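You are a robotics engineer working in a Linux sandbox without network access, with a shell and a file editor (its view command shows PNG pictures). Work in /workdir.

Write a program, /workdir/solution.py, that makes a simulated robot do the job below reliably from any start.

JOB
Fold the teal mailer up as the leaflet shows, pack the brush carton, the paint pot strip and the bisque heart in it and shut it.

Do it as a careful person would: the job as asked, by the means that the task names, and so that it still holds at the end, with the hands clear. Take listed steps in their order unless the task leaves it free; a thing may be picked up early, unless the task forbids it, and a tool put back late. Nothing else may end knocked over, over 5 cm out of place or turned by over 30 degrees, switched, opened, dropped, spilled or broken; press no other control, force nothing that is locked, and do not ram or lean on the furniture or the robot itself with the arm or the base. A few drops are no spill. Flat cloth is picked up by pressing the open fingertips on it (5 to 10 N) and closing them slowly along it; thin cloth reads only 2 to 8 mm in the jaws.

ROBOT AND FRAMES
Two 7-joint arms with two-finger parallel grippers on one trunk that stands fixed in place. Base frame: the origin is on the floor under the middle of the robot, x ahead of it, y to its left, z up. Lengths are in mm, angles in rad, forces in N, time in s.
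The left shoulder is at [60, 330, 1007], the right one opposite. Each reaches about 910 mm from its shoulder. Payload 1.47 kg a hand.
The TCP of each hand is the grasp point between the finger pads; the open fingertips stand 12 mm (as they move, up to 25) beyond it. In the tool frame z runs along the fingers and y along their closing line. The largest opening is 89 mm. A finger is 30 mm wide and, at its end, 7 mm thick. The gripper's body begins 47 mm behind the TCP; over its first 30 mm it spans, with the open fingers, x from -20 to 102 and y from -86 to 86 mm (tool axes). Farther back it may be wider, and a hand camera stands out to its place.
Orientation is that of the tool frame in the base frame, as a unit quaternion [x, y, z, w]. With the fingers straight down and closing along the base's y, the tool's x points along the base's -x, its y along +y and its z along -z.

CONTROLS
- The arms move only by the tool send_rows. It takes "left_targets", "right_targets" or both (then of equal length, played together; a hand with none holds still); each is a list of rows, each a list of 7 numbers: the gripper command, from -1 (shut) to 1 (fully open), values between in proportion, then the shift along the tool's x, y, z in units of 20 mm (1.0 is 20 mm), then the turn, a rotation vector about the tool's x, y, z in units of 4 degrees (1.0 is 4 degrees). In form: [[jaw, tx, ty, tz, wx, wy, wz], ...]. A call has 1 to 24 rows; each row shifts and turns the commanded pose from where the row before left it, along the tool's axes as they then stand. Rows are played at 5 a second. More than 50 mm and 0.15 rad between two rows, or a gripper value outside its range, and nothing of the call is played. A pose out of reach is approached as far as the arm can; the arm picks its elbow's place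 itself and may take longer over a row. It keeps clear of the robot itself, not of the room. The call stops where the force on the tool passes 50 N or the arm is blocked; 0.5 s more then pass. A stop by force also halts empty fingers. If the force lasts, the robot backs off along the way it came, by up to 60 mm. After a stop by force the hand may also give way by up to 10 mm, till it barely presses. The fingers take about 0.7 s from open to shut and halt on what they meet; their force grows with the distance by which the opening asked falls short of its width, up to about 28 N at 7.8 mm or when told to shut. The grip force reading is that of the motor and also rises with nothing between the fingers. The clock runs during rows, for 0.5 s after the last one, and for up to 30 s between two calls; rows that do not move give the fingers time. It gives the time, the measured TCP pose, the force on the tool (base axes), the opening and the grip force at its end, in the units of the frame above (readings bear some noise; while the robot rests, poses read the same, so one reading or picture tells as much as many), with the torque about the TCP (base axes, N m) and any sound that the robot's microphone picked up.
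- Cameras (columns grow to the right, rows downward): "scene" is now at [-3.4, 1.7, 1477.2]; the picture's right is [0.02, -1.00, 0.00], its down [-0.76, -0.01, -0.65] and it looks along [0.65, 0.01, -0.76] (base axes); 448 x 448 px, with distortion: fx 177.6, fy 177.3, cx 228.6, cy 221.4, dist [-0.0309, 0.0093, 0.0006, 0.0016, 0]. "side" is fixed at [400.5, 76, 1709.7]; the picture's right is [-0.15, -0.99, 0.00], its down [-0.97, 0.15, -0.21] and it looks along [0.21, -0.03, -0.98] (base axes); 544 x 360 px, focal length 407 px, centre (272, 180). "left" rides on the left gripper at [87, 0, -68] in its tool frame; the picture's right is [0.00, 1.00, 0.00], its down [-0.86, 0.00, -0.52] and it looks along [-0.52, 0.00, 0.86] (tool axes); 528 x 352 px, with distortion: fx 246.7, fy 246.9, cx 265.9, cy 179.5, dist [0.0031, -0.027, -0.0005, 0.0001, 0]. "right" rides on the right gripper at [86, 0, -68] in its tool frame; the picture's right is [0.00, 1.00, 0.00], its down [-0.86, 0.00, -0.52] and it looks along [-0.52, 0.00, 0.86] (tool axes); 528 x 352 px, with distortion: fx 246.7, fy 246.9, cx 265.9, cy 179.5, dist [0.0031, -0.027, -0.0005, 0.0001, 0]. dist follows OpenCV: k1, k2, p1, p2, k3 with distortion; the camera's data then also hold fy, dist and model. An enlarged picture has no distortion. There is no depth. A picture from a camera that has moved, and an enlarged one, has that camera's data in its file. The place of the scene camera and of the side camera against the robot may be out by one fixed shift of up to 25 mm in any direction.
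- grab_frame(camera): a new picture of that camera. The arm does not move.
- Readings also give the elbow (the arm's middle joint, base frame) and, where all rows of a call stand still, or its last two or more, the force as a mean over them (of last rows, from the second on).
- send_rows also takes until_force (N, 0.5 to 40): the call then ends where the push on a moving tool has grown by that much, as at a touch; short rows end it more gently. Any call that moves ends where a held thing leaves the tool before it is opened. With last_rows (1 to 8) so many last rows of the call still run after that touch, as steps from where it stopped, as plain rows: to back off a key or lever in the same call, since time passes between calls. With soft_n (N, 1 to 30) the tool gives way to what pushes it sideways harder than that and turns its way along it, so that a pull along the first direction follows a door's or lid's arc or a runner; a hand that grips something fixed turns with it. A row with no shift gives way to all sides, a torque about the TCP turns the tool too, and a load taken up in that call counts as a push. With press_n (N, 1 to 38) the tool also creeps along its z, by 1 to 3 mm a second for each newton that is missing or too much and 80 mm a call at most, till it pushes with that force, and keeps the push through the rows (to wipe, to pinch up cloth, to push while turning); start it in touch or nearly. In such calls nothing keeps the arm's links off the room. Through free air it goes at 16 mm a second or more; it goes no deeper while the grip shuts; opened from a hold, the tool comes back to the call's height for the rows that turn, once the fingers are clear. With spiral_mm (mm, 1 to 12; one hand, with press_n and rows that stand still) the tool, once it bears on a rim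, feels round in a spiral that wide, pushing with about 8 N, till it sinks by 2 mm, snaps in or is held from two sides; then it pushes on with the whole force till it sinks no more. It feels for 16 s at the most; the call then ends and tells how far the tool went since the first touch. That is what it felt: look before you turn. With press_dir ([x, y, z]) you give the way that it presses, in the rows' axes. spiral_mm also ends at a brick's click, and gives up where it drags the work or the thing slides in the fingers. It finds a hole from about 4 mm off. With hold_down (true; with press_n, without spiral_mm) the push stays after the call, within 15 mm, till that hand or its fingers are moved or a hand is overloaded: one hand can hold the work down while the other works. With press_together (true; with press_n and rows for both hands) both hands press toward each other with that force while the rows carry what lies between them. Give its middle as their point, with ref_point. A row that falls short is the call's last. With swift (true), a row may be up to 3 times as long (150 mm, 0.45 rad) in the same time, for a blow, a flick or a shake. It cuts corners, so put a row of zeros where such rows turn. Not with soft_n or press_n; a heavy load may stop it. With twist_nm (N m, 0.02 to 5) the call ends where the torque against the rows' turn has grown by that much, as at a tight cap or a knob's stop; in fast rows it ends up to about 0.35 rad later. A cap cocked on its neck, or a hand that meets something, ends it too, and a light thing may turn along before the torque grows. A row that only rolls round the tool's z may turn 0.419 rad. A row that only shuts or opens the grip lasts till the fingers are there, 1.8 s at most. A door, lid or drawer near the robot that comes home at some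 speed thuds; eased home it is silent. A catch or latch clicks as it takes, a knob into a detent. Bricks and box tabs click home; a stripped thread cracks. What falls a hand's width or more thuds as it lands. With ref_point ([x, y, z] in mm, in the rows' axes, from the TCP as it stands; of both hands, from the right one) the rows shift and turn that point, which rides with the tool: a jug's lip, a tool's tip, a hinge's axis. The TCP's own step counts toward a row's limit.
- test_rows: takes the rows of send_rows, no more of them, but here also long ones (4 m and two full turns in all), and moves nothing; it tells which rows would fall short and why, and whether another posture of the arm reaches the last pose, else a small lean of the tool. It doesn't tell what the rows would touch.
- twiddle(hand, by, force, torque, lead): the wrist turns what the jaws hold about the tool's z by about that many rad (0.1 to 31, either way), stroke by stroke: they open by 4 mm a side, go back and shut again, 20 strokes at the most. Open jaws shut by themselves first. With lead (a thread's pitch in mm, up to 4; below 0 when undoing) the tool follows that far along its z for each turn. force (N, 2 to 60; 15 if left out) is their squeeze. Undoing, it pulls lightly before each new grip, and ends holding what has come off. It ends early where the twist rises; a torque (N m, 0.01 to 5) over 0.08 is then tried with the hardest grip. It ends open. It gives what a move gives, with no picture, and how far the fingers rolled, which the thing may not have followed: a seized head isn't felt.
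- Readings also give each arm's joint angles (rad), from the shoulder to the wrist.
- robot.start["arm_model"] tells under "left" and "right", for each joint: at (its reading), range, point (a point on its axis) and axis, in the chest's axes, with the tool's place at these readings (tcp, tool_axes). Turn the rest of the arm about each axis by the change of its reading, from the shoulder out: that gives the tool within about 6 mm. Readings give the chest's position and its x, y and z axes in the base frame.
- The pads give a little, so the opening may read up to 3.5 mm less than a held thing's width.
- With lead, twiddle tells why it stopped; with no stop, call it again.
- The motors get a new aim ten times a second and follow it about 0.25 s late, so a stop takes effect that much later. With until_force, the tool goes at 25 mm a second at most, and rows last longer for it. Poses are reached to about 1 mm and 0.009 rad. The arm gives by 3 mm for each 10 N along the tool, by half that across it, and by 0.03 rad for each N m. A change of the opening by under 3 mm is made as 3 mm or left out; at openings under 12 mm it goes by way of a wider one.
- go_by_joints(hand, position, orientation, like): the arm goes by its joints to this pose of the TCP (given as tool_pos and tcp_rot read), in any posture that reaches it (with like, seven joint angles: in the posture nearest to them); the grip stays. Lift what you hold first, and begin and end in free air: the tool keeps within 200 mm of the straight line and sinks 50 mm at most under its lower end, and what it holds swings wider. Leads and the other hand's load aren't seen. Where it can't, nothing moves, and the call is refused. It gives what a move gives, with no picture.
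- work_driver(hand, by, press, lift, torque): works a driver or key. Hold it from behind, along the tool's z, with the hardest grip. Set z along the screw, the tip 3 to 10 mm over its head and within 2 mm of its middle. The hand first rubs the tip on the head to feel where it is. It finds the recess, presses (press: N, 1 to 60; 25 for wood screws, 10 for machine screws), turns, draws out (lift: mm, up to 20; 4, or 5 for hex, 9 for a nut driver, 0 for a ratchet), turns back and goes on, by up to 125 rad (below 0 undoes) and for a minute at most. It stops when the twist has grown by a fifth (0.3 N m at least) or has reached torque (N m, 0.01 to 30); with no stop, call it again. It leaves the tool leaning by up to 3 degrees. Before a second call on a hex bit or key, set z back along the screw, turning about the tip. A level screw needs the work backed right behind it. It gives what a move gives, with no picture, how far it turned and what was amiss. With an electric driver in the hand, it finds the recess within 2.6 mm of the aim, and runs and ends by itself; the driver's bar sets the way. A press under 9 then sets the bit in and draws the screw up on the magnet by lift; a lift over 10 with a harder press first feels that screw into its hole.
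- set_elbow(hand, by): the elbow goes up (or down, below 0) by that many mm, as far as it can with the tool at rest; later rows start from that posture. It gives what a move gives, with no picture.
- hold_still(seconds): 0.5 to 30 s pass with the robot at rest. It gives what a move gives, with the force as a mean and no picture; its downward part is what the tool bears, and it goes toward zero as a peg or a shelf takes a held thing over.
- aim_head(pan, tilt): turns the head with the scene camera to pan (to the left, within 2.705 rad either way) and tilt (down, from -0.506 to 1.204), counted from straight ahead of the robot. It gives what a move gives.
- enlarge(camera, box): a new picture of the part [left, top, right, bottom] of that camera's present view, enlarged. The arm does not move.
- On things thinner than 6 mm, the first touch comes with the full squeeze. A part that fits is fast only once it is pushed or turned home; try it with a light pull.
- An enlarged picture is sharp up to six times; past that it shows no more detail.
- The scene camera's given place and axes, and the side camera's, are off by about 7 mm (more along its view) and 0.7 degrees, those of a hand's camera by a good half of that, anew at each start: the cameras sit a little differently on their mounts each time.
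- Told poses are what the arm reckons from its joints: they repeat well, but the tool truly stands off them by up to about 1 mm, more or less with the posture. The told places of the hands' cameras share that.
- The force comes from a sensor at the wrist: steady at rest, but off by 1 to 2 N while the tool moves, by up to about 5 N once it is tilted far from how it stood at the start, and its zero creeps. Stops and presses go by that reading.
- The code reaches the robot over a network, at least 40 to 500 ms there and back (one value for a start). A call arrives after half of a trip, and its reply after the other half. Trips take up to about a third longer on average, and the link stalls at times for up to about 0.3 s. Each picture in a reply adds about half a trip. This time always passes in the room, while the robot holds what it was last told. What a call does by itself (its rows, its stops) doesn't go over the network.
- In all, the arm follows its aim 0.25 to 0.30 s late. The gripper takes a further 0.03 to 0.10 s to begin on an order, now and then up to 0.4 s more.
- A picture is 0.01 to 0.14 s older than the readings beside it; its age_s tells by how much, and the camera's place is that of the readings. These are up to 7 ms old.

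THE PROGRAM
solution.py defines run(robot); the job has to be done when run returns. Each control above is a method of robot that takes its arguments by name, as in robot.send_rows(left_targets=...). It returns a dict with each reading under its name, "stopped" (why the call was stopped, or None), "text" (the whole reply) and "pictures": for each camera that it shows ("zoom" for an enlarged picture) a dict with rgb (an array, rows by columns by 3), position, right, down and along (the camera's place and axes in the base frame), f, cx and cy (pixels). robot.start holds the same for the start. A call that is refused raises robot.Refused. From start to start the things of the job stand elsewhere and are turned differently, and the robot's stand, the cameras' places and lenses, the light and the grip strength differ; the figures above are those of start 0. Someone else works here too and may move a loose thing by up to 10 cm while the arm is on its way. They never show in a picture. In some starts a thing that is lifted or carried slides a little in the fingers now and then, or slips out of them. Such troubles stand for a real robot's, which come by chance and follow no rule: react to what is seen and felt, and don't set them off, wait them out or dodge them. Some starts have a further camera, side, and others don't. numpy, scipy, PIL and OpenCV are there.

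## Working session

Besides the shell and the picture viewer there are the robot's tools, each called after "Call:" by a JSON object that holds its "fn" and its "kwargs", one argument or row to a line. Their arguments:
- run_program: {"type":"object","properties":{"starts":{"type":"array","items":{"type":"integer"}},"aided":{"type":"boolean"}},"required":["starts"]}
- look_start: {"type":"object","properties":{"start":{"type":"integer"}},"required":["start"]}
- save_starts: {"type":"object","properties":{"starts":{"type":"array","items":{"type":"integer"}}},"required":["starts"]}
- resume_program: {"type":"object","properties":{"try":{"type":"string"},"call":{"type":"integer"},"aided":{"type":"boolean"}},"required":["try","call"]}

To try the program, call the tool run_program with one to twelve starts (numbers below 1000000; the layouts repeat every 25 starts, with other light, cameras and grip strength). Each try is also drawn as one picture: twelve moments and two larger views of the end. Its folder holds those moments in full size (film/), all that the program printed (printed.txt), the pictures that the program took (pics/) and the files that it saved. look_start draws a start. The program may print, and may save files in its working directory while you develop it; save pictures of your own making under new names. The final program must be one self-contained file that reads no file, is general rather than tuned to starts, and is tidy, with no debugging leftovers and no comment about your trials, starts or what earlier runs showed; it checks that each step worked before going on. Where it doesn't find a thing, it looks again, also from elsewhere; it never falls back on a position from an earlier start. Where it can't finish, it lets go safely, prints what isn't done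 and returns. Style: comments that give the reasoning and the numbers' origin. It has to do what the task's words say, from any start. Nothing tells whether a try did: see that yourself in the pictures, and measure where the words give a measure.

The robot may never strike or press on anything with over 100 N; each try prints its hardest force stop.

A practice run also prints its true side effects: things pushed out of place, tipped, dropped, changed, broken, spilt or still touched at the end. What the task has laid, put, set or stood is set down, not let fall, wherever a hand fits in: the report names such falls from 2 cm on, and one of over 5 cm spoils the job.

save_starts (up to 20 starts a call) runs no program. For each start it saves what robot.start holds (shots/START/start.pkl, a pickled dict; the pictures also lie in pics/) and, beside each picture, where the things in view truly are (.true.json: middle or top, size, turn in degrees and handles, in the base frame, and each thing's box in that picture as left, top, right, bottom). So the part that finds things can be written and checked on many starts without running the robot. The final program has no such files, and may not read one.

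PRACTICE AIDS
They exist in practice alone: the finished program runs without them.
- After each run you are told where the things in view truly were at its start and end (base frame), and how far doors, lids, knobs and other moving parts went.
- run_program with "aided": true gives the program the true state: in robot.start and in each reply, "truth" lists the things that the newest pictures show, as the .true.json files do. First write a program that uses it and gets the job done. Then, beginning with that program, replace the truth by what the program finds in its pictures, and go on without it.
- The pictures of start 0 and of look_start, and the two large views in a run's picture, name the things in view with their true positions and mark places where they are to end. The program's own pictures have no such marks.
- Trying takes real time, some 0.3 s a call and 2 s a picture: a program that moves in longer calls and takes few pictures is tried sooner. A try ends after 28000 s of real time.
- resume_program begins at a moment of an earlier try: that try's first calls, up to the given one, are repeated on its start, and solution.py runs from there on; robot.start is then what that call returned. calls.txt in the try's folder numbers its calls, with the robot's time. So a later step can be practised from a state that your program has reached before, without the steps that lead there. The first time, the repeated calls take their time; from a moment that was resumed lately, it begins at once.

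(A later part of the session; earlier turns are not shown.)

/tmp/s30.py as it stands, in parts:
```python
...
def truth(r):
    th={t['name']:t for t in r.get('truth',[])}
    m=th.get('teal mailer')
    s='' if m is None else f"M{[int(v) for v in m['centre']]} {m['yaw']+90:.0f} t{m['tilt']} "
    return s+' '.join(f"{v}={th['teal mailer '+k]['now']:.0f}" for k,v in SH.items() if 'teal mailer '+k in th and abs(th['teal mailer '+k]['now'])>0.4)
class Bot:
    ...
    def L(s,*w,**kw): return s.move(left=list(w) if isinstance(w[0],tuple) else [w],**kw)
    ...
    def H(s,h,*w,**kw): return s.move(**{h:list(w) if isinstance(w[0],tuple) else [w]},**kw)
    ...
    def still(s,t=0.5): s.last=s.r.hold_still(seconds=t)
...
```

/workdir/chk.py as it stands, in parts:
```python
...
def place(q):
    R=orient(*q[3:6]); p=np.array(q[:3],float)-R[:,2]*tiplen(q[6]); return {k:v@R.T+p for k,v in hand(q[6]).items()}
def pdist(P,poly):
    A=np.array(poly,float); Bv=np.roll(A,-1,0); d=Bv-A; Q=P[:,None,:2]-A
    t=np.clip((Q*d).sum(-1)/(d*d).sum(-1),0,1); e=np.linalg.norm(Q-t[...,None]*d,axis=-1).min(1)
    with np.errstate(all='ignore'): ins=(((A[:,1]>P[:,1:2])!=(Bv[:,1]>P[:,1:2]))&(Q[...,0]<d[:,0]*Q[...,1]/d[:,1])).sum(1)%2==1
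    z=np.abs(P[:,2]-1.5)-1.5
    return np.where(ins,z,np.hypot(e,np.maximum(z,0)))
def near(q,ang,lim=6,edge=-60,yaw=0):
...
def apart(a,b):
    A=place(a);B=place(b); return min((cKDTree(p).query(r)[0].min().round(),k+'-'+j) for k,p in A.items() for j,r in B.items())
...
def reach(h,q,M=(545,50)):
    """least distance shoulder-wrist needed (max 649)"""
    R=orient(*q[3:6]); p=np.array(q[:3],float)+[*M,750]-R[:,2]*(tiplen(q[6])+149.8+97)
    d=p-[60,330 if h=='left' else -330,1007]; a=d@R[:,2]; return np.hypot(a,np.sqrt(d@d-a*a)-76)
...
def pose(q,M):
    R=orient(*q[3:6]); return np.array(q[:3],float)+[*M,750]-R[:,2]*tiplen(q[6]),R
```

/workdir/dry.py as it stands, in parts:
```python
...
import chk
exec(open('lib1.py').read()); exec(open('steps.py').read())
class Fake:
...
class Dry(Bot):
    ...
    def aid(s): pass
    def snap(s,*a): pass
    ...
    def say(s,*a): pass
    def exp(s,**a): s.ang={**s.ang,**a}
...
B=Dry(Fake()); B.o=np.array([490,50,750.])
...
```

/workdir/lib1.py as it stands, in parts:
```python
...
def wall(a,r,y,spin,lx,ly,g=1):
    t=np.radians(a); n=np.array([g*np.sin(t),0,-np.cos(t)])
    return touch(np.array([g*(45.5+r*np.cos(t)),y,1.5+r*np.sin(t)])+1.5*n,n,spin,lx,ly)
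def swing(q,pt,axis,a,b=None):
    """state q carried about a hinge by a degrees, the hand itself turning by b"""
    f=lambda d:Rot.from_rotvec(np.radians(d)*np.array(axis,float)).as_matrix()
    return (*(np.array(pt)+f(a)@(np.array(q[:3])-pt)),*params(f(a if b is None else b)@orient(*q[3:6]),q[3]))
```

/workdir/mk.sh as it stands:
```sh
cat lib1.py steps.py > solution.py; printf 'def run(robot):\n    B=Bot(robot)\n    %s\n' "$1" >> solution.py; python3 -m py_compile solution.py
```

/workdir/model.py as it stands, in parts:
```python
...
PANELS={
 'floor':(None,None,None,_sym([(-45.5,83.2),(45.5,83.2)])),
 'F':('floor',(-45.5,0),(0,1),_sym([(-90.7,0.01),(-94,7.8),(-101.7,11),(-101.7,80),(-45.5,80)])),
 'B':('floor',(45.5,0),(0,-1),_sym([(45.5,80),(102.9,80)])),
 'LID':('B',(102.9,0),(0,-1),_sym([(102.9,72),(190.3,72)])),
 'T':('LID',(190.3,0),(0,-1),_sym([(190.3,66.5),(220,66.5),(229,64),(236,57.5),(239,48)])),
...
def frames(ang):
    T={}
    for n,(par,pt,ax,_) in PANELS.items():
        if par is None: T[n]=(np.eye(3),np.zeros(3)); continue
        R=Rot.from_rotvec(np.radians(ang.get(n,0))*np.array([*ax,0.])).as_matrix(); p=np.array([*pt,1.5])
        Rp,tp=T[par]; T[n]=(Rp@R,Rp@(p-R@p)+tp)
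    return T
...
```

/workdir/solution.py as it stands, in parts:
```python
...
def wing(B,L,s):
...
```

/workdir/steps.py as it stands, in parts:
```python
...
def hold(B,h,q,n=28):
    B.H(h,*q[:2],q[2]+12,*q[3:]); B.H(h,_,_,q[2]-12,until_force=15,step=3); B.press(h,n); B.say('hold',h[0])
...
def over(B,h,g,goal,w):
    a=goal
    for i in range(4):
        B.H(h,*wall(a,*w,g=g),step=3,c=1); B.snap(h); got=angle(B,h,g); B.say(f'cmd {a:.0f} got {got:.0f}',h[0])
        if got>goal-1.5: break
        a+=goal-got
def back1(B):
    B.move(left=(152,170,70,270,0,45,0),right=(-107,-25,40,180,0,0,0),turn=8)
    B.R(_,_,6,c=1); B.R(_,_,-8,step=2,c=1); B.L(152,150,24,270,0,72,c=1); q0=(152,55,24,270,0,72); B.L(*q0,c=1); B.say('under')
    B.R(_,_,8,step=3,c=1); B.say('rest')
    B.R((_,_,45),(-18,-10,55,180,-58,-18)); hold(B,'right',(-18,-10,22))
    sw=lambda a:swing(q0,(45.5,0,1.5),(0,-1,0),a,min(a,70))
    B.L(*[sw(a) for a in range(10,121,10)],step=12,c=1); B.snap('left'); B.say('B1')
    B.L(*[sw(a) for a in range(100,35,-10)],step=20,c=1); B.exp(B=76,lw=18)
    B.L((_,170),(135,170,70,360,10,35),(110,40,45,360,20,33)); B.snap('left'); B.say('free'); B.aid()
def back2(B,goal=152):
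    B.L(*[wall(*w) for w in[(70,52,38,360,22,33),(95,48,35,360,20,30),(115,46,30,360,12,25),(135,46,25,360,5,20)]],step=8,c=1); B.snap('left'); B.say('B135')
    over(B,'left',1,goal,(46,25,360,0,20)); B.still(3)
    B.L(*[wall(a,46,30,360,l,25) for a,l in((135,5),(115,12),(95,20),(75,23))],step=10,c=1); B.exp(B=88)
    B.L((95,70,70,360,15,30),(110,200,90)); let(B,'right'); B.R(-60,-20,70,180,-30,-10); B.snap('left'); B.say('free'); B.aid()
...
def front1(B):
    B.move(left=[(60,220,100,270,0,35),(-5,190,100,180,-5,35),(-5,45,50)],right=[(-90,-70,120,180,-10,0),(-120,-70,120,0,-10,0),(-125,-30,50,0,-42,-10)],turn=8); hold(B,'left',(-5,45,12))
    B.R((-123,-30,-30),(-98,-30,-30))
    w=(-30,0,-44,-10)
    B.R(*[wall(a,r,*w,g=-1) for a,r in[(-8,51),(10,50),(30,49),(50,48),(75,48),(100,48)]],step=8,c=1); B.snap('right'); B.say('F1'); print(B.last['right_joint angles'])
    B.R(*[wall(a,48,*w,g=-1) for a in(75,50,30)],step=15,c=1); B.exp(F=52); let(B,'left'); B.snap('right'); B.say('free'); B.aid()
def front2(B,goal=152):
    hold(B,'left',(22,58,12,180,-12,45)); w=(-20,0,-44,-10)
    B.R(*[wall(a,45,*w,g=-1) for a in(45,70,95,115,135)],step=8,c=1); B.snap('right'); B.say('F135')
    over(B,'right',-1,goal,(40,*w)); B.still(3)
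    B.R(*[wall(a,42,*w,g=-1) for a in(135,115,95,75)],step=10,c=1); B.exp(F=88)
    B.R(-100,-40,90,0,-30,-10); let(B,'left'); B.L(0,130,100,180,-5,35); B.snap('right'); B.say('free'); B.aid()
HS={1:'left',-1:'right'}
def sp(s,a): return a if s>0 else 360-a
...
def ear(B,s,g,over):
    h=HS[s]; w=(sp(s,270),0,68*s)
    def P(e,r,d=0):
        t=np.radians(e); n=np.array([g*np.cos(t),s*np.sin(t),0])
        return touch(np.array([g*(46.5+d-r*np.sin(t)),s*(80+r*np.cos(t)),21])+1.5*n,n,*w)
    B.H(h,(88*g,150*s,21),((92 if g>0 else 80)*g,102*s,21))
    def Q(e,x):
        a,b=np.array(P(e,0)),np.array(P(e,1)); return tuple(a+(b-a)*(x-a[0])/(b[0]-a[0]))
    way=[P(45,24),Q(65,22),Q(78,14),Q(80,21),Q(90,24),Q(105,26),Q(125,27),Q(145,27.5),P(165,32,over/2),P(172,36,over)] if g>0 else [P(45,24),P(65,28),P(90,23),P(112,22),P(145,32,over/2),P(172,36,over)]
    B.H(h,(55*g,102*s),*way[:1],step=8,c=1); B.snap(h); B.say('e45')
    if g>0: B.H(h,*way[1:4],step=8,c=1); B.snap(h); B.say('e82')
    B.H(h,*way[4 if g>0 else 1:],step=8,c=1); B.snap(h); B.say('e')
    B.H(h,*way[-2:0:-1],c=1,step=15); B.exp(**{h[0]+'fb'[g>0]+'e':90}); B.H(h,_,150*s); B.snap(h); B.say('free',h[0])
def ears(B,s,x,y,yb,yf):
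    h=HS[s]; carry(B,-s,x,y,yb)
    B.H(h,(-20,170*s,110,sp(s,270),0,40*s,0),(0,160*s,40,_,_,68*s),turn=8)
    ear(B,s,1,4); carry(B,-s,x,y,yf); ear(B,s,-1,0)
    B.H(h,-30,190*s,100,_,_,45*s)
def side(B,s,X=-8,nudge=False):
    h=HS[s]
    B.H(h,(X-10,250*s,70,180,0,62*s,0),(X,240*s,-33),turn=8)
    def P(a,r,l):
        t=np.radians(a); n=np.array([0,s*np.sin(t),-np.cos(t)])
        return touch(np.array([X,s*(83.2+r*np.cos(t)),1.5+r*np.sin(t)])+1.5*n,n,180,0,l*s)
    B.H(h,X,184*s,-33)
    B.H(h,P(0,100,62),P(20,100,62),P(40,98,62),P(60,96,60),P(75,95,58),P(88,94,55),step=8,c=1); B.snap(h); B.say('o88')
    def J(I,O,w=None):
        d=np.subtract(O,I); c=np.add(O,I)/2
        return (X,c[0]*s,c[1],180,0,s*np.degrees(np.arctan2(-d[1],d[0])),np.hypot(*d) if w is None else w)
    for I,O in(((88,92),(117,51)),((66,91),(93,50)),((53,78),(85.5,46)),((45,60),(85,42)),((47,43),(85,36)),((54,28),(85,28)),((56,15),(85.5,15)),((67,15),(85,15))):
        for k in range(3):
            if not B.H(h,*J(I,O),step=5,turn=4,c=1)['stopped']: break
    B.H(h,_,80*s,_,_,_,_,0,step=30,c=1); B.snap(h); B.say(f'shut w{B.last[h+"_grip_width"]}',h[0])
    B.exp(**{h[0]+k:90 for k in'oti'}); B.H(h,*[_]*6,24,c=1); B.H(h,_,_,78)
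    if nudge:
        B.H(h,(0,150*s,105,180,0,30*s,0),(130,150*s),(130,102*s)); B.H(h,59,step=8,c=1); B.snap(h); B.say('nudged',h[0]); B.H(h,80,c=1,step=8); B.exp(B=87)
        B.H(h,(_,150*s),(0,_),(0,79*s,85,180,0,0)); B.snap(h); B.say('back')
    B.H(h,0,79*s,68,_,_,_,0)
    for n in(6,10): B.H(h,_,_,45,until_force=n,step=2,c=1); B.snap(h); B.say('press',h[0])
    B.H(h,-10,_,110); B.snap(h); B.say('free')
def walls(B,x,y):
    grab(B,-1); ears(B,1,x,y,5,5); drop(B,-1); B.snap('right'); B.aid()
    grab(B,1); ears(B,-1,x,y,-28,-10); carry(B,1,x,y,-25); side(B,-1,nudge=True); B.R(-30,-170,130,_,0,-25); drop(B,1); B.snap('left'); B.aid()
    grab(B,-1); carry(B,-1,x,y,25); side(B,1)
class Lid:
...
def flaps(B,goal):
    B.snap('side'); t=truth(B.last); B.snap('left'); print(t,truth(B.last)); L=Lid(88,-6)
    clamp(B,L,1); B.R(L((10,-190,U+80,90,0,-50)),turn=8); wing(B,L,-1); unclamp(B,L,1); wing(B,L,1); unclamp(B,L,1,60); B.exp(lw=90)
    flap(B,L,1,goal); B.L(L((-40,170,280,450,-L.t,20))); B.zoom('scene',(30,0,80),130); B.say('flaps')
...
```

```bash
cd /workdir
cat > t3.py <<'E'
import numpy as np,chk
from model import *
exec(open('lib1.py').read())
def need(q,a,name='lw',y0=72):
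    R,t=frames({'B':a})[name]; P=(np.vstack(list(chk.place((*q,0)).values()))-t)@R
    best=0
    v=P[:,1]-y0; h=P[:,2]; r=np.hypot(v,h); ang=np.degrees(np.arctan2(h,v))
    Q=np.c_[P[:,0],y0+r,0*r+1.5]; m=(chk.pdist(Q,PANELS[name][3])<0)&(v>4)&(ang<60)
    return ang[m].max() if m.any() else -90
def lid(a,r,y,spin,lx,ly):
    q=np.array(wall(a,r,y,spin,lx,ly)); t=np.radians(a); n=np.array([np.sin(t),0,-np.cos(t)])
    R,tt=frames({'B':a})['LID']
    for i in range(60):
        P=(np.vstack(list(chk.place((*q,0)).values()))-tt)@R; m=(abs(P[:,1])<72)
        d=P[m,2].max()
        if d<0.1: break
        q[:3]+=n*d
    return q
if __name__=='__main__':
  q0=(152,55,24,270,0,72)
  print('old',[round(need(swing(q0,(45.5,0,1.5),(0,-1,0),a,min(a,70)),a+20)) for a in range(10,101,15)])
  for a,w in((15,(262,-3,80)),(25,(255,-3,82)),(40,(245,0,85)),(55,(230,8,85)),(70,(220,14,80)),(90,(205,16,75)),(105,(200,16,70)),(120,(200,14,62))):
    q=lid(a,107,55,*w); low=min(P[:,2].min() for P in chk.place((*q,0)).values())
    print(a,q.round(),'wing %.0f ear %.0f low %.0f'%(need(q,a),need(q,a,'lbe',80),low),'reach',[round(chk.reach('left',q,M)) for M in((490,85),(540,85),(540,185))],chk.near((*q,0),{'B':a},3))
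E
python3 t3.py; grep -n "under\|rest\|B1\|hold\|free\|cmd\|B135" runs/024_start12/printed.txt | cut -c1-170; tail -2 runs/024_start12/solution.py
```

```text
old [59, 59, 59, 59, 59, 58, 55]
6:under l(152.4 54.7 23.8) F(0.1 -0.1 -0.3) r(-107.6 -25.0 -8.8) F(-0.3 0.4 1.0) M[486, 53, 770] -1 t18 F=-2
7:rest l(152.6 55.2 23.9) F(0.2 0.0 -0.3) r(-107.2 -25.0 7.6) F(-0.1 0.4 -0.6) M[486, 53, 769] -1 t14 F=-2 rfe=1 lw=1
9:hold r(-16.2 -9.8 15.2) F(-4.0 -2.6 23.4) M[488, 53, 751] -2 t0 F=1 B=20 LID=6 rfe=1 ro=1 lw=23
10:B1 l(-21.7 57.1 86.3) F(9.7 2.3 3.9) r(-16.6 -9.7 15.3) F(-6.1 -2.8 26.2) M[488, 53, 751] -2 t0 F=1 B=137 LID=2 T=-7 rfe=1 lbe=-3 rbe=-3 lw=38
11:free l(111.1 40.7 44.3) F(0.5 0.0 -0.3) r(-16.2 -9.6 15.2) F(-3.6 -1.9 26.8) M[488, 53, 751] -2 t0 F=1 B=66 LID=1 T=-1 rfe=1 lbe=-1 rbe=-1 lw=17
12:B135 l(23.3 24.3 44.1) F(2.1 0.4 0.8) r(-12.8 -7.9 15.2) F(-3.9 -2.0 27.1) M[488, 53, 751] -2 t0 F=1 B=132 LID=1 T=-1 rfe=1 lbe=-1 rbe=-1 lw=17
14:cmd 152 got 144 l(16.5 24.7 38.3) F(6.6 -0.7 8.1) M[488, 53, 751] -2 t0 F=1 B=142 LID=-7 T=-1 rfe=1 lbe=-14 rbe=-14 lw=17
16:cmd 160 got 148 l(13.8 24.2 34.6) F(6.1 1.8 14.8) M[488, 53, 751] -2 t0 F=1 B=146 LID=-13 T=-2 rfe=1 lbe=-24 rbe=-24 lw=17
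18:cmd 164 got 151 l(12.2 24.6 32.7) F(5.7 2.6 17.2) M[488, 53, 751] -2 t0 F=1 B=148 LID=-17 T=-2 rfe=1 lbe=-32 rbe=-32 lw=17
20:free l(109.5 199.7 90.3) F(0.4 0.0 -0.1) r(-60.2 -19.1 70.6) F(0.3 0.4 -0.7) M[487, 53, 751] -2 t0 F=1 B=87 LID=-7 T=-1 rfe=1 lbe=-21 rbe=-21 lw=17
21:hold l(-3.6 43.3 4.3) F(-5.3 5.4 24.9) M[488, 53, 751] -2 t0 F=1 B=86 LID=-7 rfe=1 lbe=-21 rbe=-21 lw=16
25:free l(-4.0 44.1 12.9) F(0.2 0.0 -0.2) r(-94.5 -29.4 10.9) F(-0.6 0.2 1.4) M[498, 55, 757] 2 t6 F=22 B=82 LID=-7 rfe=1 lbe=-21 lw=15
26:hold l(22.0 57.2 6.7) F(-4.8 6.1 26.0) M[499, 54, 751] 2 t0 F=33 B=78 LID=-7 rfe=1 lbe=-21 lw=13
28:cmd 152 got 144 r(-12.8 -19.4 31.1) F(-2.5 -0.9 9.1) M[501, 53, 751] 3 t0 F=137 B=78 LID=-7 lfe=-4 rfe=-4 lbe=-21 lw=13
29:cmd 160 got 148 r(-11.6 -19.4 29.7) F(-6.0 -2.1 13.4) M[501, 53, 751] 3 t0 F=139 B=78 LID=-7 lfe=-9 rfe=-9 lbe=-21 lw=13
31:cmd 164 got 150 r(-11.1 -19.3 28.9) F(-7.0 -2.9 15.4) M[501, 53, 751] 3 t0 F=142 B=78 LID=-7 lfe=-14 rfe=-14 lbe=-21 lw=13
33:cmd 167 got 150 r(-10.9 -19.3 28.7) F(-8.1 -3.3 17.0) M[502, 53, 751] 3 t0 F=142 B=78 LID=-7 lfe=-15 rfe=-15 lbe=-21 lw=13
35:free l(-0.1 129.8 100.4) F(0.2 -0.1 -0.1) r(-99.8 -39.9 90.1) F(0.0 0.3 -0.1) M[501, 54, 751] 3 t0 F=83 LID=-7 T=-1 lfe=-4 rfe=-4 lbe=-21 lw=13
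    B=Bot(robot)
    cage(B,430); back1(B); back2(B); front1(B); front2(B); B.zoom('scene',(0,0,50),200)Traceback (most recent call last):
  File "/workdir/t3.py", line 24, in <module>
    print(a,q.round(),'wing %.0f ear %.0f low %.0f'%(need(q,a),need(q,a,'lbe',80),low),'reach',[round(chk.reach('left',q,M)) for M in((490,85),(540,85),(540,185))],chk.near((*q,0),{'B':a},3))
                                                                                                      ~~~~~~~~~^^^^^^^^^^^^
  File "/workdir/chk.py", line 60, in reach
    R=orient(*q[3:6]); p=np.array(q[:3],float)+[*M,750]-R[:,2]*(tiplen(q[6])+149.8+97)
                                                                       ~^^^
IndexError: index 6 is out of bounds for axis 0 with size 6
```

```bash
cd /workdir && sed -i "s/P=(np.vstack(list(chk.place((\*q,0)).values()))-t)@R/P=(np.vstack([v for k,v in chk.place((*q,0)).items() if k!='cam'])-t)@R/; s/&(v>4)&(ang<60)/\&(v>15)\&(ang<70)/; s/chk.reach('left',q,M)/chk.reach('left',(*q,0),M)/" t3.py && python3 t3.py
```

```text
old [40, 40, 40, 40, 40, 42, 39]
15 [154.  55.  10. 262.  -3.  80.] wing 12 ear -90 low -16 reach [537, 584, 604] ['pad-LID:0', 'pad-lw:-1', 'pad-table:-6', 'back-lw:-1', 'back-table:-1', 'link-lw:-1', 'link-table:1', 'body-table:-16', 'wrist-table:-6']
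25 [151.  55.  29. 255.  -3.  82.] wing 12 ear -90 low -7 reach [531, 578, 599] ['pad-LID:0', 'pad-lw:-1', 'back-lw:-1', 'link-lw:-1', 'body-table:-7']
40 [140.  55.  56. 245.   0.  85.] wing 10 ear -90 low 9 reach [527, 574, 596] ['pad-LID:0', 'pad-lw:-1', 'back-LID:3', 'back-lw:-1', 'link-lw:-1']
55 [122.  55.  79. 230.   8.  85.] wing 5 ear -90 low 26 reach [529, 577, 599] ['pad-LID:0', 'pad-lw:1', 'back-LID:2', 'back-lw:-1', 'link-lw:-1']
70 [ 99.  55.  96. 220.  14.  80.] wing 1 ear -90 low 50 reach [519, 568, 591] ['pad-LID:-0', 'pad-lw:2', 'back-LID:2', 'back-lw:-0', 'link-lw:1']
90 [ 63.  55. 108. 205.  16.  75.] wing -5 ear -90 low 70 reach [486, 535, 559] ['pad-LID:-0', 'back-LID:2', 'back-lw:2']
105 [ 34.  55. 109. 200.  16.  70.] wing -10 ear -90 low 79 reach [456, 505, 529] ['pad-LID:-0', 'back-LID:1', 'back-lw:2']
120 [  5.  55. 101. 200.  14.  62.] wing -15 ear -90 low 85 reach [418, 468, 490] ['pad-LID:-0', 'back-LID:0', 'back-lw:2']
```

```bash
cd /workdir && cat > t4.py <<'E'
from t3 import *
for a,w in((33,(255,-3,82)),(33,(248,-3,82)),(33,(250,3,82)),(33,(250,8,82)),(36,(248,8,83)),(45,(240,10,83)),(57,(228,14,81)),(70,(217,18,77)),(90,(205,20,72)),(105,(200,20,67)),(120,(200,18,60))):
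    q=lid(a,107,55,*w); low=min(P[:,2].min() for P in chk.place((*q,0)).values()); q=(*q,0)
    print(a,np.round(q),'wing %.0f ear %.0f low %.0f'%(need(q[:6],a),need(q[:6],a,'lbe',80),low),'reach',[round(chk.reach('left',q,M)) for M in((490,85),(540,85),(540,185))],chk.near(q,{'B':a},3),chk.apart(q,(-18,-10,15,180,-58,-18,0)))
    p,R=chk.pose(q,(490,85)); j=chk.ik('left',p,R,[-1.2,1.3,1.1,2.0,0,0.5,-1.9]); print('   ',None if j is None else j.round(2))
print(np.round(chk.ARM['left']['range'],2))
E
python3 t4.py
```

```text
33 [146.  55.  43. 255.  -3.  82.   0.] wing 15 ear -90 low 7 reach [523, 570, 591] ['pad-LID:-0', 'pad-lw:-1', 'back-LID:2', 'back-lw:-1', 'link-lw:-1'] (np.float64(157.0), 'back-pad')
    [-1.01  1.66  1.25  1.68 -0.03  0.83 -2.16]
33 [146.  55.  43. 248.  -3.  82.   0.] wing 12 ear -90 low 3 reach [522, 570, 591] ['pad-LID:-0', 'pad-lw:-1', 'back-lw:-1', 'link-lw:-1'] (np.float64(156.0), 'back-pad')
    [-1.02  1.68  1.27  1.68 -0.08  0.83 -2.25]
33 [146.  55.  44. 250.   3.  82.   0.] wing 11 ear -90 low 7 reach [541, 589, 610] ['pad-LID:0', 'pad-lw:-1', 'back-LID:3', 'back-lw:-1', 'link-lw:-1'] (np.float64(158.0), 'back-pad')
    [-0.96  1.66  1.26  1.57 -0.05  0.95 -2.17]
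33 [146.  55.  44. 250.   8.  82.   0.] wing 10 ear -90 low 10 reach [557, 605, 626] ['pad-LID:-0', 'pad-lw:-1', 'back-LID:2', 'back-lw:-1', 'link-lw:-1'] (np.float64(159.0), 'back-pad')
    [-0.91  1.65  1.25  1.48 -0.02  1.06 -2.13]
36 [143.  55.  49. 248.   8.  83.   0.] wing 9 ear -90 low 11 reach [555, 602, 624] ['pad-LID:0', 'pad-lw:-1', 'back-LID:2', 'back-lw:-1', 'link-lw:-1'] (np.float64(157.0), 'back-pad')
    [-0.92  1.66  1.26  1.5  -0.03  1.06 -2.16]
45 [134.  55.  64. 240.  10.  83.   0.] wing 7 ear -90 low 22 reach [549, 597, 619] ['pad-LID:-0', 'pad-lw:0', 'back-LID:2', 'back-lw:-1', 'link-lw:-1'] (np.float64(152.0), 'back-pad')
    [-0.95  1.66  1.29  1.53 -0.06  1.07 -2.23]
57 [119.  55.  81. 228.  14.  81.   0.] wing 3 ear -90 low 36 reach [542, 590, 613] ['pad-LID:-0', 'pad-lw:1', 'back-LID:2', 'back-lw:-1', 'link-lw:-0'] (np.float64(145.0), 'back-pad')
    [-0.97  1.65  1.33  1.57 -0.11  1.11 -2.34]
70 [ 99.  55.  96. 217.  18.  77.   0.] wing -3 ear -90 low 55 reach [531, 580, 603] ['pad-LID:-0', 'pad-lw:2', 'back-LID:2', 'back-lw:2'] (np.float64(135.0), 'pad-pad')
    [-1.    1.6   1.35  1.62 -0.16  1.14 -2.42]
90 [ 63.  55. 108. 205.  20.  72.   0.] wing -9 ear -90 low 74 reach [500, 549, 572] ['pad-LID:-0', 'back-LID:2', 'back-lw:3'] (np.float64(120.0), 'pad-pad')
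    [-1.09  1.55  1.38  1.78 -0.22  1.12 -2.52]
105 [ 33.  55. 109. 200.  20.  67.   0.] wing -14 ear -90 low 82 reach [470, 520, 542] ['pad-LID:-0', 'back-LID:1', 'back-lw:2'] (np.float64(106.0), 'pad-back')
    [-1.16  1.48  1.39  1.92 -0.27  1.07 -2.55]
120 [  4.  55. 101. 200.  18.  60.   0.] wing -18 ear -90 low 87 reach [434, 483, 504] ['pad-LID:-0', 'back-LID:1', 'back-lw:1'] (np.float64(82.0), 'pad-body')
    [-1.22  1.36  1.38  2.08 -0.3   0.98 -2.51]
[[-3.05  3.05]
 [-2.02  2.06]
 [-3.05  3.05]
 [-0.05  3.16]
 [-3.05  3.05]
 [-1.66  3.11]
 [-3.05  3.05]]
```

```bash
cd /workdir && python3 - <<'E'
s=open('steps.py').read()
i=s.index("    B.R(_,_,8,step=3,c=1); B.say('rest')"); j=s.index("def back2")
s=s[:i]+'''    B.R(_,_,8,step=3,c=1); B.say('rest')
    way=[wall(a,107,55,*w) for a,w in((35,(248,6,83)),(45,(240,10,83)),(57,(228,14,81)),(70,(217,18,77)),(90,(205,20,72)),(105,(200,20,67)),(122,(200,18,60)))]
    B.L(*way[0],step=8,turn=4,c=1); B.say('raised')
    B.R((_,_,45),(-18,-10,55,180,-58,-18)); hold(B,'right',(-18,-10,22))
    B.L(*way[1:],step=12,c=1); B.snap('left'); B.say('B1')
    B.L(*way[-2:0:-1],step=20,c=1); B.exp(B=66,lw=3)
    B.L((_,170),(135,170,70,360,10,35),(110,40,45,360,20,33),turn=8); B.snap('left'); B.say('free'); B.aid()
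'''+s[j:]
s=s.replace("over(B,'left',1,goal,(46,25,360,0,20)); B.still(3)","B.L(*wall(160,46,25,360,0,20),step=4,c=1); B.snap('left'); B.say('over')")
s=s.replace("over(B,'right',-1,goal,(40,*w)); B.still(3)","B.R(*wall(154,39,*w,g=-1),step=4,c=1); B.snap('right'); B.say('over')")
s=s.replace("(30,49),(50,48),(75,48),(100,48)]]","(30,48),(50,44),(75,39),(100,38)]]").replace("wall(a,48,*w,g=-1) for a in(75,50,30)","wall(a,r,*w,g=-1) for a,r in((75,39),(50,42),(30,44))")
s=s.replace("wall(a,45,*w,g=-1) for a in(45,70,95,115,135)","wall(a,r,*w,g=-1) for a,r in((45,42),(70,39),(95,38),(115,38),(135,39))").replace("wall(a,42,*w,g=-1) for a in(135","wall(a,38,*w,g=-1) for a in(135")
s=s.replace("((92 if g>0 else 80)*g,102*s,21))","((92 if g>0 else 80)*g,109*s,21))").replace("(55*g,102*s),*way[:1]","(55*g,109*s),*way[:1]")
s=s.replace("way=[P(45,24),Q(65,22),Q(78,14)","way=[P(45,32),Q(65,18),Q(78,14)").replace("else [P(45,24),P(65,28)","else [P(45,30),P(65,29)")
i=s.index("    if nudge:"); j=s.index("    B.H(h,0,79*s,68")
s=s[:i]+s[j:]
s=s.replace("side(B,-1,nudge=True);","nudge(B,-1); side(B,-1);").replace(",nudge=False","")
s=s.replace("def side(","""def nudge(B,s):
    h=HS[s]; B.exp(B=72)
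    B.H(h,(0,150*s,40,sp(s,270),0,68*s,0),(88,150*s,24),(88,64*s)); B.H(h,52.5,step=8,c=1); B.snap(h); B.say('nudged',h[0]); B.exp(B=87); B.H(h,75,step=12,c=1)
    B.H(h,(_,150*s),(0,190*s,100,_,_,45*s)); B.snap(h); B.say('back')
def side(""")
s=s.replace("    B.H(h,-30,190*s,100,_,_,45*s)\n","    if s>0: B.H(h,-30,190*s,100,_,_,45*s)\n    else: B.H(h,_,170*s,45)\n")
s=s.replace("    B.snap('side'); t=truth(B.last); B.snap('left'); print(t,truth(B.last)); L=Lid(88,-6)","    L=Lid(88,-6)")
open('steps.py','w').write(s)
E
python3 dry.py 'B.o=np.array([490,53,750.]);B.move(left=(106,114,60,450,0,0,0),right=(106,-114,60,-90,0,0,0),c=1);back1(B);back2(B);front1(B);front2(B);B.exp(F=80,B=80,LID=-7);walls(B,482,85)' | grep -v "=[34] @"; bash mk.sh 'cage(B,430); back1(B); back2(B); front1(B); front2(B); print("CALL",B.last["time"]); B.L(-20,190,120); walls(B,482,85); B.L(-30,260,150,_,0,25); carry(B,-1,500,135,-8); drop(B,-1); B.snap("right"); B.aid(); print("CALL",B.last["time"]); pack(B); B.aid(); B.L(-30,260,150,_,0,25); print("CALL",B.last["time"]); flaps(B,110); crease(B); print("CALL",B.last["time"]); shut(B)'
```

```text
back1:37 l:body-T=1 @ [110, 40, 45, 360, 20, 33, 0]
front1:47 r:pad-F=2 @ [-98, -30, -30, 0, -42, -10, 0]
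[0, 0, 0, 0, 0, 0, -2.6]
ears:85 r:POST=37 @ [-24, -160, 33, 90, 0, -68, 0]
```

```bash
cd /workdir && python3 - <<'E'
s=open('steps.py').read()
s=s.replace("(122,(200,18,60))","(120,(200,18,60)),(133,(200,14,52))").replace("B.exp(B=66,lw=3)","B.exp(B=58,lw=3)").replace("B.L(*way[-2:0:-1],step=20,c=1)","B.L(*way[-2:0:-1],step=20,c=1)")
s=s.replace("B.L((_,170),(135,170,70,360,10,35),(110,40,45,360,20,33),turn=8)","B.L((_,170),(135,190,60,360,20,40),(112,150,36,360,36,33),(104,40,36),turn=8)")
s=s.replace("[(70,52,38,360,22,33),(95,48,35,360,20,30)","[(60,50,39,360,34,33),(75,49,38,360,26,32),(95,48,35,360,20,30)")
open('steps.py','w').write(s)
E
python3 dry.py 'B.o=np.array([490,53,750.]);B.move(left=(106,114,60,450,0,0,0),right=(106,-114,60,-90,0,0,0),c=1);back1(B);back2(B)'; python3 - <<'E'
from t3 import *
for a,w in((120,(200,18,60)),(133,(200,14,52))):
    q=(*wall(a,107,55,*w),0); print(np.round(q),need(q[:6],a),chk.near(q,{'B':a},3),chk.apart(q,(-18,-10,15,180,-58,-18,0)))
for w in [(60,50,39,360,34,33),(75,49,38,360,26,32)]:
    q=(*wall(*w),0); print(np.round(q),chk.near(q,{'B':w[0]},5))
E
bash mk.sh 'cage(B,430); back1(B); back2(B); front1(B); front2(B); print("CALL",B.last["time"]); B.L(-20,190,120); walls(B,482,85); B.L(-30,260,150,_,0,25); carry(B,-1,500,135,-8); drop(B,-1); B.snap("right"); B.aid(); print("CALL",B.last["time"]); pack(B); B.aid(); B.L(-30,260,150,_,0,25); print("CALL",B.last["time"]); flaps(B,110); crease(B); print("CALL",B.last["time"]); shut(B)'
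```

```text
back1:37 l:reach=-680 l:body-T=0 @ [112, 150, 36, 360, 36, 33, 0]
back2:39 l:reach=-671 @ [101, 40, 36, 360, 36, 33, 0]
[  4.  55. 101. 200.  18.  60.   0.] -18.336915404926025 ['pad-LID:-0', 'back-LID:1', 'back-lw:1'] (np.float64(82.0), 'pad-body')
[-19.  55.  88. 200.  14.  52.   0.] -33.59174565889762 ['pad-LID:0', 'back-LID:1', 'back-lw:2'] (np.float64(61.0), 'pad-body')
[ 85.  39.  36. 360.  34.  33.   0.] ['pad-B:-0', 'pad-LID:1', 'back-LID:4', 'body-LID:-1', 'body-T:-1', 'body-lw:-1']
[ 74.  38.  45. 360.  26.  32.   0.] ['pad-B:0', 'pad-LID:1', 'body-T:1']
```

```bash
cd /workdir && cat > t4.py <<'E'
from t3 import *
import itertools
from scipy.spatial import cKDTree
HOLD=cKDTree(np.vstack(list(chk.place((-18,-10,15,180,-58,-18,0)).values())))
def score(q,a):
    T=frames({'B':a}); Pl=chk.place(q); d=99
    for k,P in Pl.items():
        if k=='pad': P=P[np.linalg.norm(P-q[:3],axis=1)>28]
        if k=='back': continue
        for n in('B','LID','T','lw','lbe'):
            R,t=T[n]; d=min(d,chk.pdist((P[::3]-t)@R,PANELS[n][3]).min()+(10 if k=='pad' else 0))
    return d,HOLD.query(np.vstack(list(Pl.values()))[::3])[0].min()
for a,r,y in((88,107,55),(88,75,38),(88,46,20),(105,46,20),(125,46,20),(147,46,20)):
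    res=[]
    for w in itertools.product((205,225,245,270),(5,15,25,33),(30,45,60,70)):
        q=(*wall(a,r,y,*w),0); d,hd=score(q,a); re=chk.reach('left',q,(540,185))
        if d>7 and re<640 and hd>10: res.append((w,round(d)))
    print(a,r,res[:40])
E
python3 t4.py
```

```text
88 107 [((205, 5, 30), 10), ((205, 5, 45), 9), ((205, 15, 30), 16), ((205, 15, 45), 14), ((205, 15, 60), 8), ((205, 25, 30), 20), ((205, 25, 45), 19), ((205, 25, 60), 14), ((205, 25, 70), 12), ((205, 33, 30), 23), ((205, 33, 45), 23), ((205, 33, 60), 17), ((205, 33, 70), 16), ((225, 5, 30), 11), ((225, 5, 45), 9), ((225, 15, 30), 15), ((225, 15, 45), 14), ((225, 25, 30), 20), ((225, 25, 45), 18), ((225, 25, 60), 10), ((225, 25, 70), 7), ((225, 33, 30), 23), ((225, 33, 45), 22), ((225, 33, 60), 12), ((225, 33, 70), 11), ((245, 5, 30), 9), ((245, 5, 45), 9), ((245, 15, 30), 13), ((245, 15, 45), 13), ((245, 25, 30), 19), ((245, 25, 45), 18), ((245, 33, 30), 23), ((245, 33, 45), 20), ((245, 33, 60), 10), ((245, 33, 70), 8), ((270, 15, 30), 11), ((270, 15, 45), 12), ((270, 25, 30), 14), ((270, 25, 45), 17), ((270, 25, 60), 11)]
88 75 [((205, 25, 60), 8), ((205, 25, 70), 10), ((205, 33, 60), 14), ((205, 33, 70), 15), ((245, 33, 30), 7)]
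88 46 []
105 46 [((205, 33, 30), 8), ((205, 33, 45), 10), ((225, 25, 30), 9), ((225, 33, 30), 21), ((225, 33, 45), 11), ((245, 33, 30), 16), ((245, 33, 45), 8), ((270, 25, 30), 7), ((270, 33, 30), 20), ((270, 33, 45), 15), ((270, 33, 60), 8)]
125 46 [((205, 15, 30), 12), ((205, 15, 45), 7), ((205, 25, 30), 31), ((205, 25, 45), 19), ((205, 33, 30), 32), ((205, 33, 45), 24), ((225, 15, 30), 18), ((225, 25, 30), 28), ((225, 25, 45), 13), ((225, 33, 30), 33), ((225, 33, 45), 23), ((225, 33, 60), 10), ((245, 15, 30), 15), ((245, 25, 30), 29), ((245, 25, 45), 17), ((245, 33, 30), 33), ((245, 33, 45), 27), ((245, 33, 60), 14), ((245, 33, 70), 10), ((270, 15, 30), 22), ((270, 15, 45), 14), ((270, 25, 30), 32), ((270, 25, 45), 28), ((270, 25, 60), 15), ((270, 25, 70), 8), ((270, 33, 30), 33), ((270, 33, 45), 31), ((270, 33, 60), 24), ((270, 33, 70), 17)]
147 46 [((205, 5, 30), 30), ((205, 5, 45), 12), ((205, 15, 30), 33), ((205, 15, 45), 17), ((205, 25, 30), 34), ((205, 25, 45), 23), ((205, 33, 30), 34), ((205, 33, 45), 27), ((225, 5, 30), 26), ((225, 5, 45), 10), ((225, 15, 30), 33), ((225, 15, 45), 20), ((225, 25, 30), 34), ((225, 25, 45), 29), ((225, 25, 60), 14), ((225, 33, 30), 34), ((225, 33, 45), 31), ((225, 33, 60), 14), ((245, 5, 30), 29), ((245, 5, 45), 16), ((245, 15, 30), 33), ((245, 15, 45), 28), ((245, 15, 60), 10), ((245, 25, 30), 34), ((245, 25, 45), 31), ((245, 25, 60), 20), ((245, 25, 70), 10), ((245, 33, 30), 33), ((245, 33, 45), 31), ((245, 33, 60), 25), ((245, 33, 70), 15), ((270, 5, 30), 32), ((270, 5, 45), 27), ((270, 5, 60), 12), ((270, 15, 30), 33), ((270, 15, 45), 29), ((270, 15, 60), 23), ((270, 15, 70), 10), ((270, 25, 30), 33), ((270, 25, 45), 29)]
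```

```bash
cd /workdir && python3 - <<'E'
s=open('steps.py').read()
s=s.replace("(133,(200,14,52))","(140,(200,14,50))").replace("B.exp(B=58,lw=3)","B.exp(B=66,lw=3)")
s=s.replace("B.L((_,170),(135,190,60,360,20,40),(112,150,36,360,36,33),(104,40,36),turn=8)","B.L((_,170),(135,170,70,360,10,35),(118,140,42,360,22,33),(110,40,42),turn=8)")
s=s.replace("[(60,50,39,360,34,33),(75,49,38,360,26,32),(95,48,35,360,20,30)","[(70,50,38,360,22,33),(95,48,35,360,20,30)")
open('steps.py','w').write(s)
E
python3 dry.py 'B.o=np.array([490,53,750.]);B.move(left=(106,114,60,450,0,0,0),right=(106,-114,60,-90,0,0,0),c=1);back1(B);back2(B)'
bash mk.sh 'cage(B,430); back1(B); back2(B); front1(B); front2(B); print("CALL",B.last["time"]); B.L(-20,190,120); walls(B,482,85); B.L(-30,260,150,_,0,25); carry(B,-1,500,135,-8); drop(B,-1); B.snap("right"); B.aid(); print("CALL",B.last["time"]); pack(B); B.aid(); B.L(-30,260,150,_,0,25); print("CALL",B.last["time"]); flaps(B,110); crease(B); print("CALL",B.last["time"]); shut(B)'
```

```text
back1:37 l:body-T=-1 @ [110, 40, 42, 360, 22, 33, 0]
```

Call:
{"fn": "run_program", "kwargs": {
  "starts": [12],
  "aided": true
}}

```text
start 12: the program ran to its end; ended at 514 s after 333 calls; force stops 0; side effects: kit box on the floor; kit heart on the floor; kit paints on the floor; kit brush on the floor; picture: runs/037_start12/film.png
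truly, at the start (base frame, mm): teal mailer middle [577.0, 56.0, 751.0], turned -93.0 degrees; brush carton middle [738.0, -177.0, 758.0], turned 134.0 degrees; teal mailer inside top [581.0, 56.0, 753.0], turned -93.0 degrees; paint pot strip middle [717.0, 236.0, 758.0], turned -71.0 degrees; bisque heart middle [645.0, -281.0, 758.0], turned 4.0 degrees; teal mailer left front ear middle [511.0, 159.0, 751.0], turned to -0.0 degrees (shut 90.0, open 0.0); teal mailer front wall middle [504.0, 60.0, 751.0], turned to 0.0 degrees (shut 90.0, open 0.0); teal mailer right front ear middle [499.0, -39.0, 751.0], turned to -0.0 degrees (shut 90.0, open 0.0); teal mailer right inner wall middle [568.0, -119.0, 751.0], turned to -0.0 degrees (shut 90.0, open 0.0); teal mailer left outer wall middle [584.0, 168.0, 751.0], turned to -0.0 degrees (shut 90.0, open 0.0); teal mailer left wall top middle [585.0, 200.0, 751.0], turned to -0.0 degrees (shut 90.0, open 0.0); teal mailer right wall top middle [569.0, -88.0, 751.0], turned to -0.0 degrees (shut 90.0, open 0.0); teal mailer left inner wall middle [587.0, 231.0, 751.0], turned to -0.0 degrees (shut 90.0, open 0.0); teal mailer right outer wall middle [571.0, -56.0, 751.0], turned to -0.0 degrees (shut 90.0, open 0.0); drying fan plug middle [515.0, -422.0, 865.0], turned 0.0 degrees; teal mailer left back ear middle [655.0, 151.0, 751.0], turned to 0.0 degrees (shut 90.0, open 0.0)
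truly, at the end (base frame, mm): teal mailer middle [396.0, 252.0, 18.0], turned -74.0 degrees; brush carton middle [162.0, 131.0, 8.0], turned 31.0 degrees; teal mailer inside top [399.0, 253.0, 21.0], turned -74.0 degrees; paint pot strip middle [148.0, 207.0, 13.0], turned 129.0 degrees; bisque heart middle [318.0, 194.0, 8.0], turned 78.0 degrees
truly, parts that move: teal mailer left front ear turns from 90 (shut) to 0 (open) degrees: -0 at the start, -4 to 164.8 on the way, 89.3 at the end; teal mailer front wall turns from 90 (shut) to 0 (open) degrees: 0 at the start, -1.9 to 136.8 on the way, 90.1 at the end; teal mailer right front ear turns from 90 (shut) to 0 (open) degrees: -0 at the start, -4 to 167.5 on the way, 89.4 at the end; teal mailer right inner wall turns from 90 (shut) to 0 (open) degrees: -0 at the start, -0 to 108.7 on the way, 89.7 at the end; teal mailer left outer wall turns from 90 (shut) to 0 (open) degrees: -0 at the start, -0 to 90.5 on the way, 89.5 at the end; teal mailer left wall top turns from 90 (shut) to 0 (open) degrees: -0 at the start, -0 to 93.6 on the way, 90.3 at the end; teal mailer right wall top turns from 90 (shut) to 0 (open) degrees: -0 at the start, -0 to 93 on the way, 89.6 at the end; teal mailer left inner wall turns from 90 (shut) to 0 (open) degrees: -0 at the start, -0 to 109.2 on the way, 88.9 at the end
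8 lw=-1 rw=95
SHORT left 8.7 [-0.565, 0.01, 0.97, 2.232, 0.079, 1.044, 1.988] [110.9, 311.1, 1300.2] []
over l(6.8 5.2 130.5) F(5.6 1.5 9.7) r(6.3 -92.2 57.8) F(-9.9 -2.7 24.5) M[425, 148, 751] 3 t0 F=90 LID=59 T=-14 rfe=90 rbe=90 ro=90 lt=91 rt=91 ri=88 lw=-1 rw=95
52 l(-29.1 5.7 122.1) F(0.8 -0.5 2.6) r(6.7 -92.3 57.4) F(-6.2 -1.2 24.4) M[425, 148, 751] 4 t0 F=90 LID=63 T=-21 rfe=90 rbe=90 ro=90 lt=91 rt=91 ri=88 lw=-1 rw=95
52,60 l(-12.9 5.5 117.2) F(-0.5 -0.1 3.4) r(7.1 -92.4 57.4) F(-4.9 -0.9 23.8) M[425, 148, 751] 4 t0 F=90 LID=64 T=-21 rfe=90 rbe=90 ro=90 lt=91 rt=91 ri=88 lw=-1 rw=95
47,88 l(-13.2 5.6 106.0) F(1.1 0.5 2.4) r(7.2 -92.2 57.6) F(-4.5 -0.9 23.7) M[425, 148, 751] 4 t0 F=90 LID=67 T=-22 rfe=90 rbe=90 ro=90 lt=91 rt=91 ri=88 lw=-1 rw=95
41,114 l(-12.8 5.9 97.3) F(1.1 -0.1 1.4) r(7.5 -92.1 57.6) F(-5.7 -2.0 25.7) M[425, 148, 751] 4 t0 F=90 LID=72 T=-22 rfe=90 rbe=90 ro=90 lt=91 rt=91 ri=88 lw=-1 rw=95
33,113 l(-16.9 5.6 89.7) F(1.8 -0.8 1.8) r(7.6 -92.0 57.6) F(-4.7 -1.7 24.5) M[425, 148, 751] 4 t0 F=90 LID=78 T=-22 rfe=90 rbe=90 ro=90 lt=91 rt=91 ri=88 lw=-1 rw=95
24,104 l(-23.0 5.8 80.8) F(1.3 0.0 1.9) r(7.6 -92.0 57.5) F(-5.3 -1.7 25.3) M[425, 148, 751] 4 t0 F=90 LID=86 T=-22 rfe=90 rbe=90 ro=90 lt=91 rt=91 ri=88 lw=-1 rw=95
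22 l(-35.3 6.2 93.3) F(-1.6 0.8 3.3) r(8.0 -92.0 57.5) F(-2.7 -0.2 24.6) M[425, 148, 751] 5 t0 F=90 LID=88 T=-31 rfe=90 rbe=90 ro=90 lt=91 rt=91 ri=88 lw=-1 rw=95
SHORT left 8.9 [-0.634, 0.237, 1.066, 2.22, -0.035, 1.138, 2.1] [162.0, 348.0, 1285.9] []
5 l(-37.1 6.0 85.4) F(-7.3 7.1 25.4) r(8.3 -92.4 57.4) F(-1.5 -0.2 24.2) M[425, 148, 751] 5 t0 F=90 LID=92 T=-33 rfe=90 rbe=90 ro=90 lt=91 rt=90 ri=90 lw=-2 rw=95
press l(-38.5 6.0 86.6) F(-7.0 3.9 16.3) r(8.7 -92.6 57.6) F(-1.1 -0.7 23.8) M[425, 148, 751] 5 t0 F=90 LID=92 T=-34 rfe=90 rbe=90 ro=90 lt=90 rt=90 ri=90 lw=-2 rw=95
dwell l(-39.6 5.7 87.7) F(-3.4 2.3 10.1) r(9.0 -92.8 57.6) F(-1.6 -0.7 24.4) M[426, 148, 751] 4 t0 F=90 LID=92 T=-23 rfe=90 rbe=90 ro=90 lt=90 rt=90 ri=90 lw=-2 rw=95
STOP stopped in row 4 (left hand): the held thing left the tool; the commanded pose is now the measured one
off l(-39.7 5.5 107.4) F(0.8 0.2 0.9) r(9.1 -92.7 57.6) F(-2.2 -1.1 24.9) M[426, 148, 751] 4 t0 F=90 LID=80 T=-22 rfe=90 rbe=90 ro=90 lt=90 rt=90 ri=90 lw=-2 rw=95
SHORT right 15.7 [1.906, 1.047, -1.45, 1.957, 1.26, 1.285, 1.525] [25.0, -69.8, 1147.9] []
free l(1.0 200.9 150.4) F(0.3 0.1 0.7) r(4.8 -129.0 130.6) F(0.9 1.1 0.3) M[385, 241, 44] 13 t53  heard: thud, thud, thud
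```

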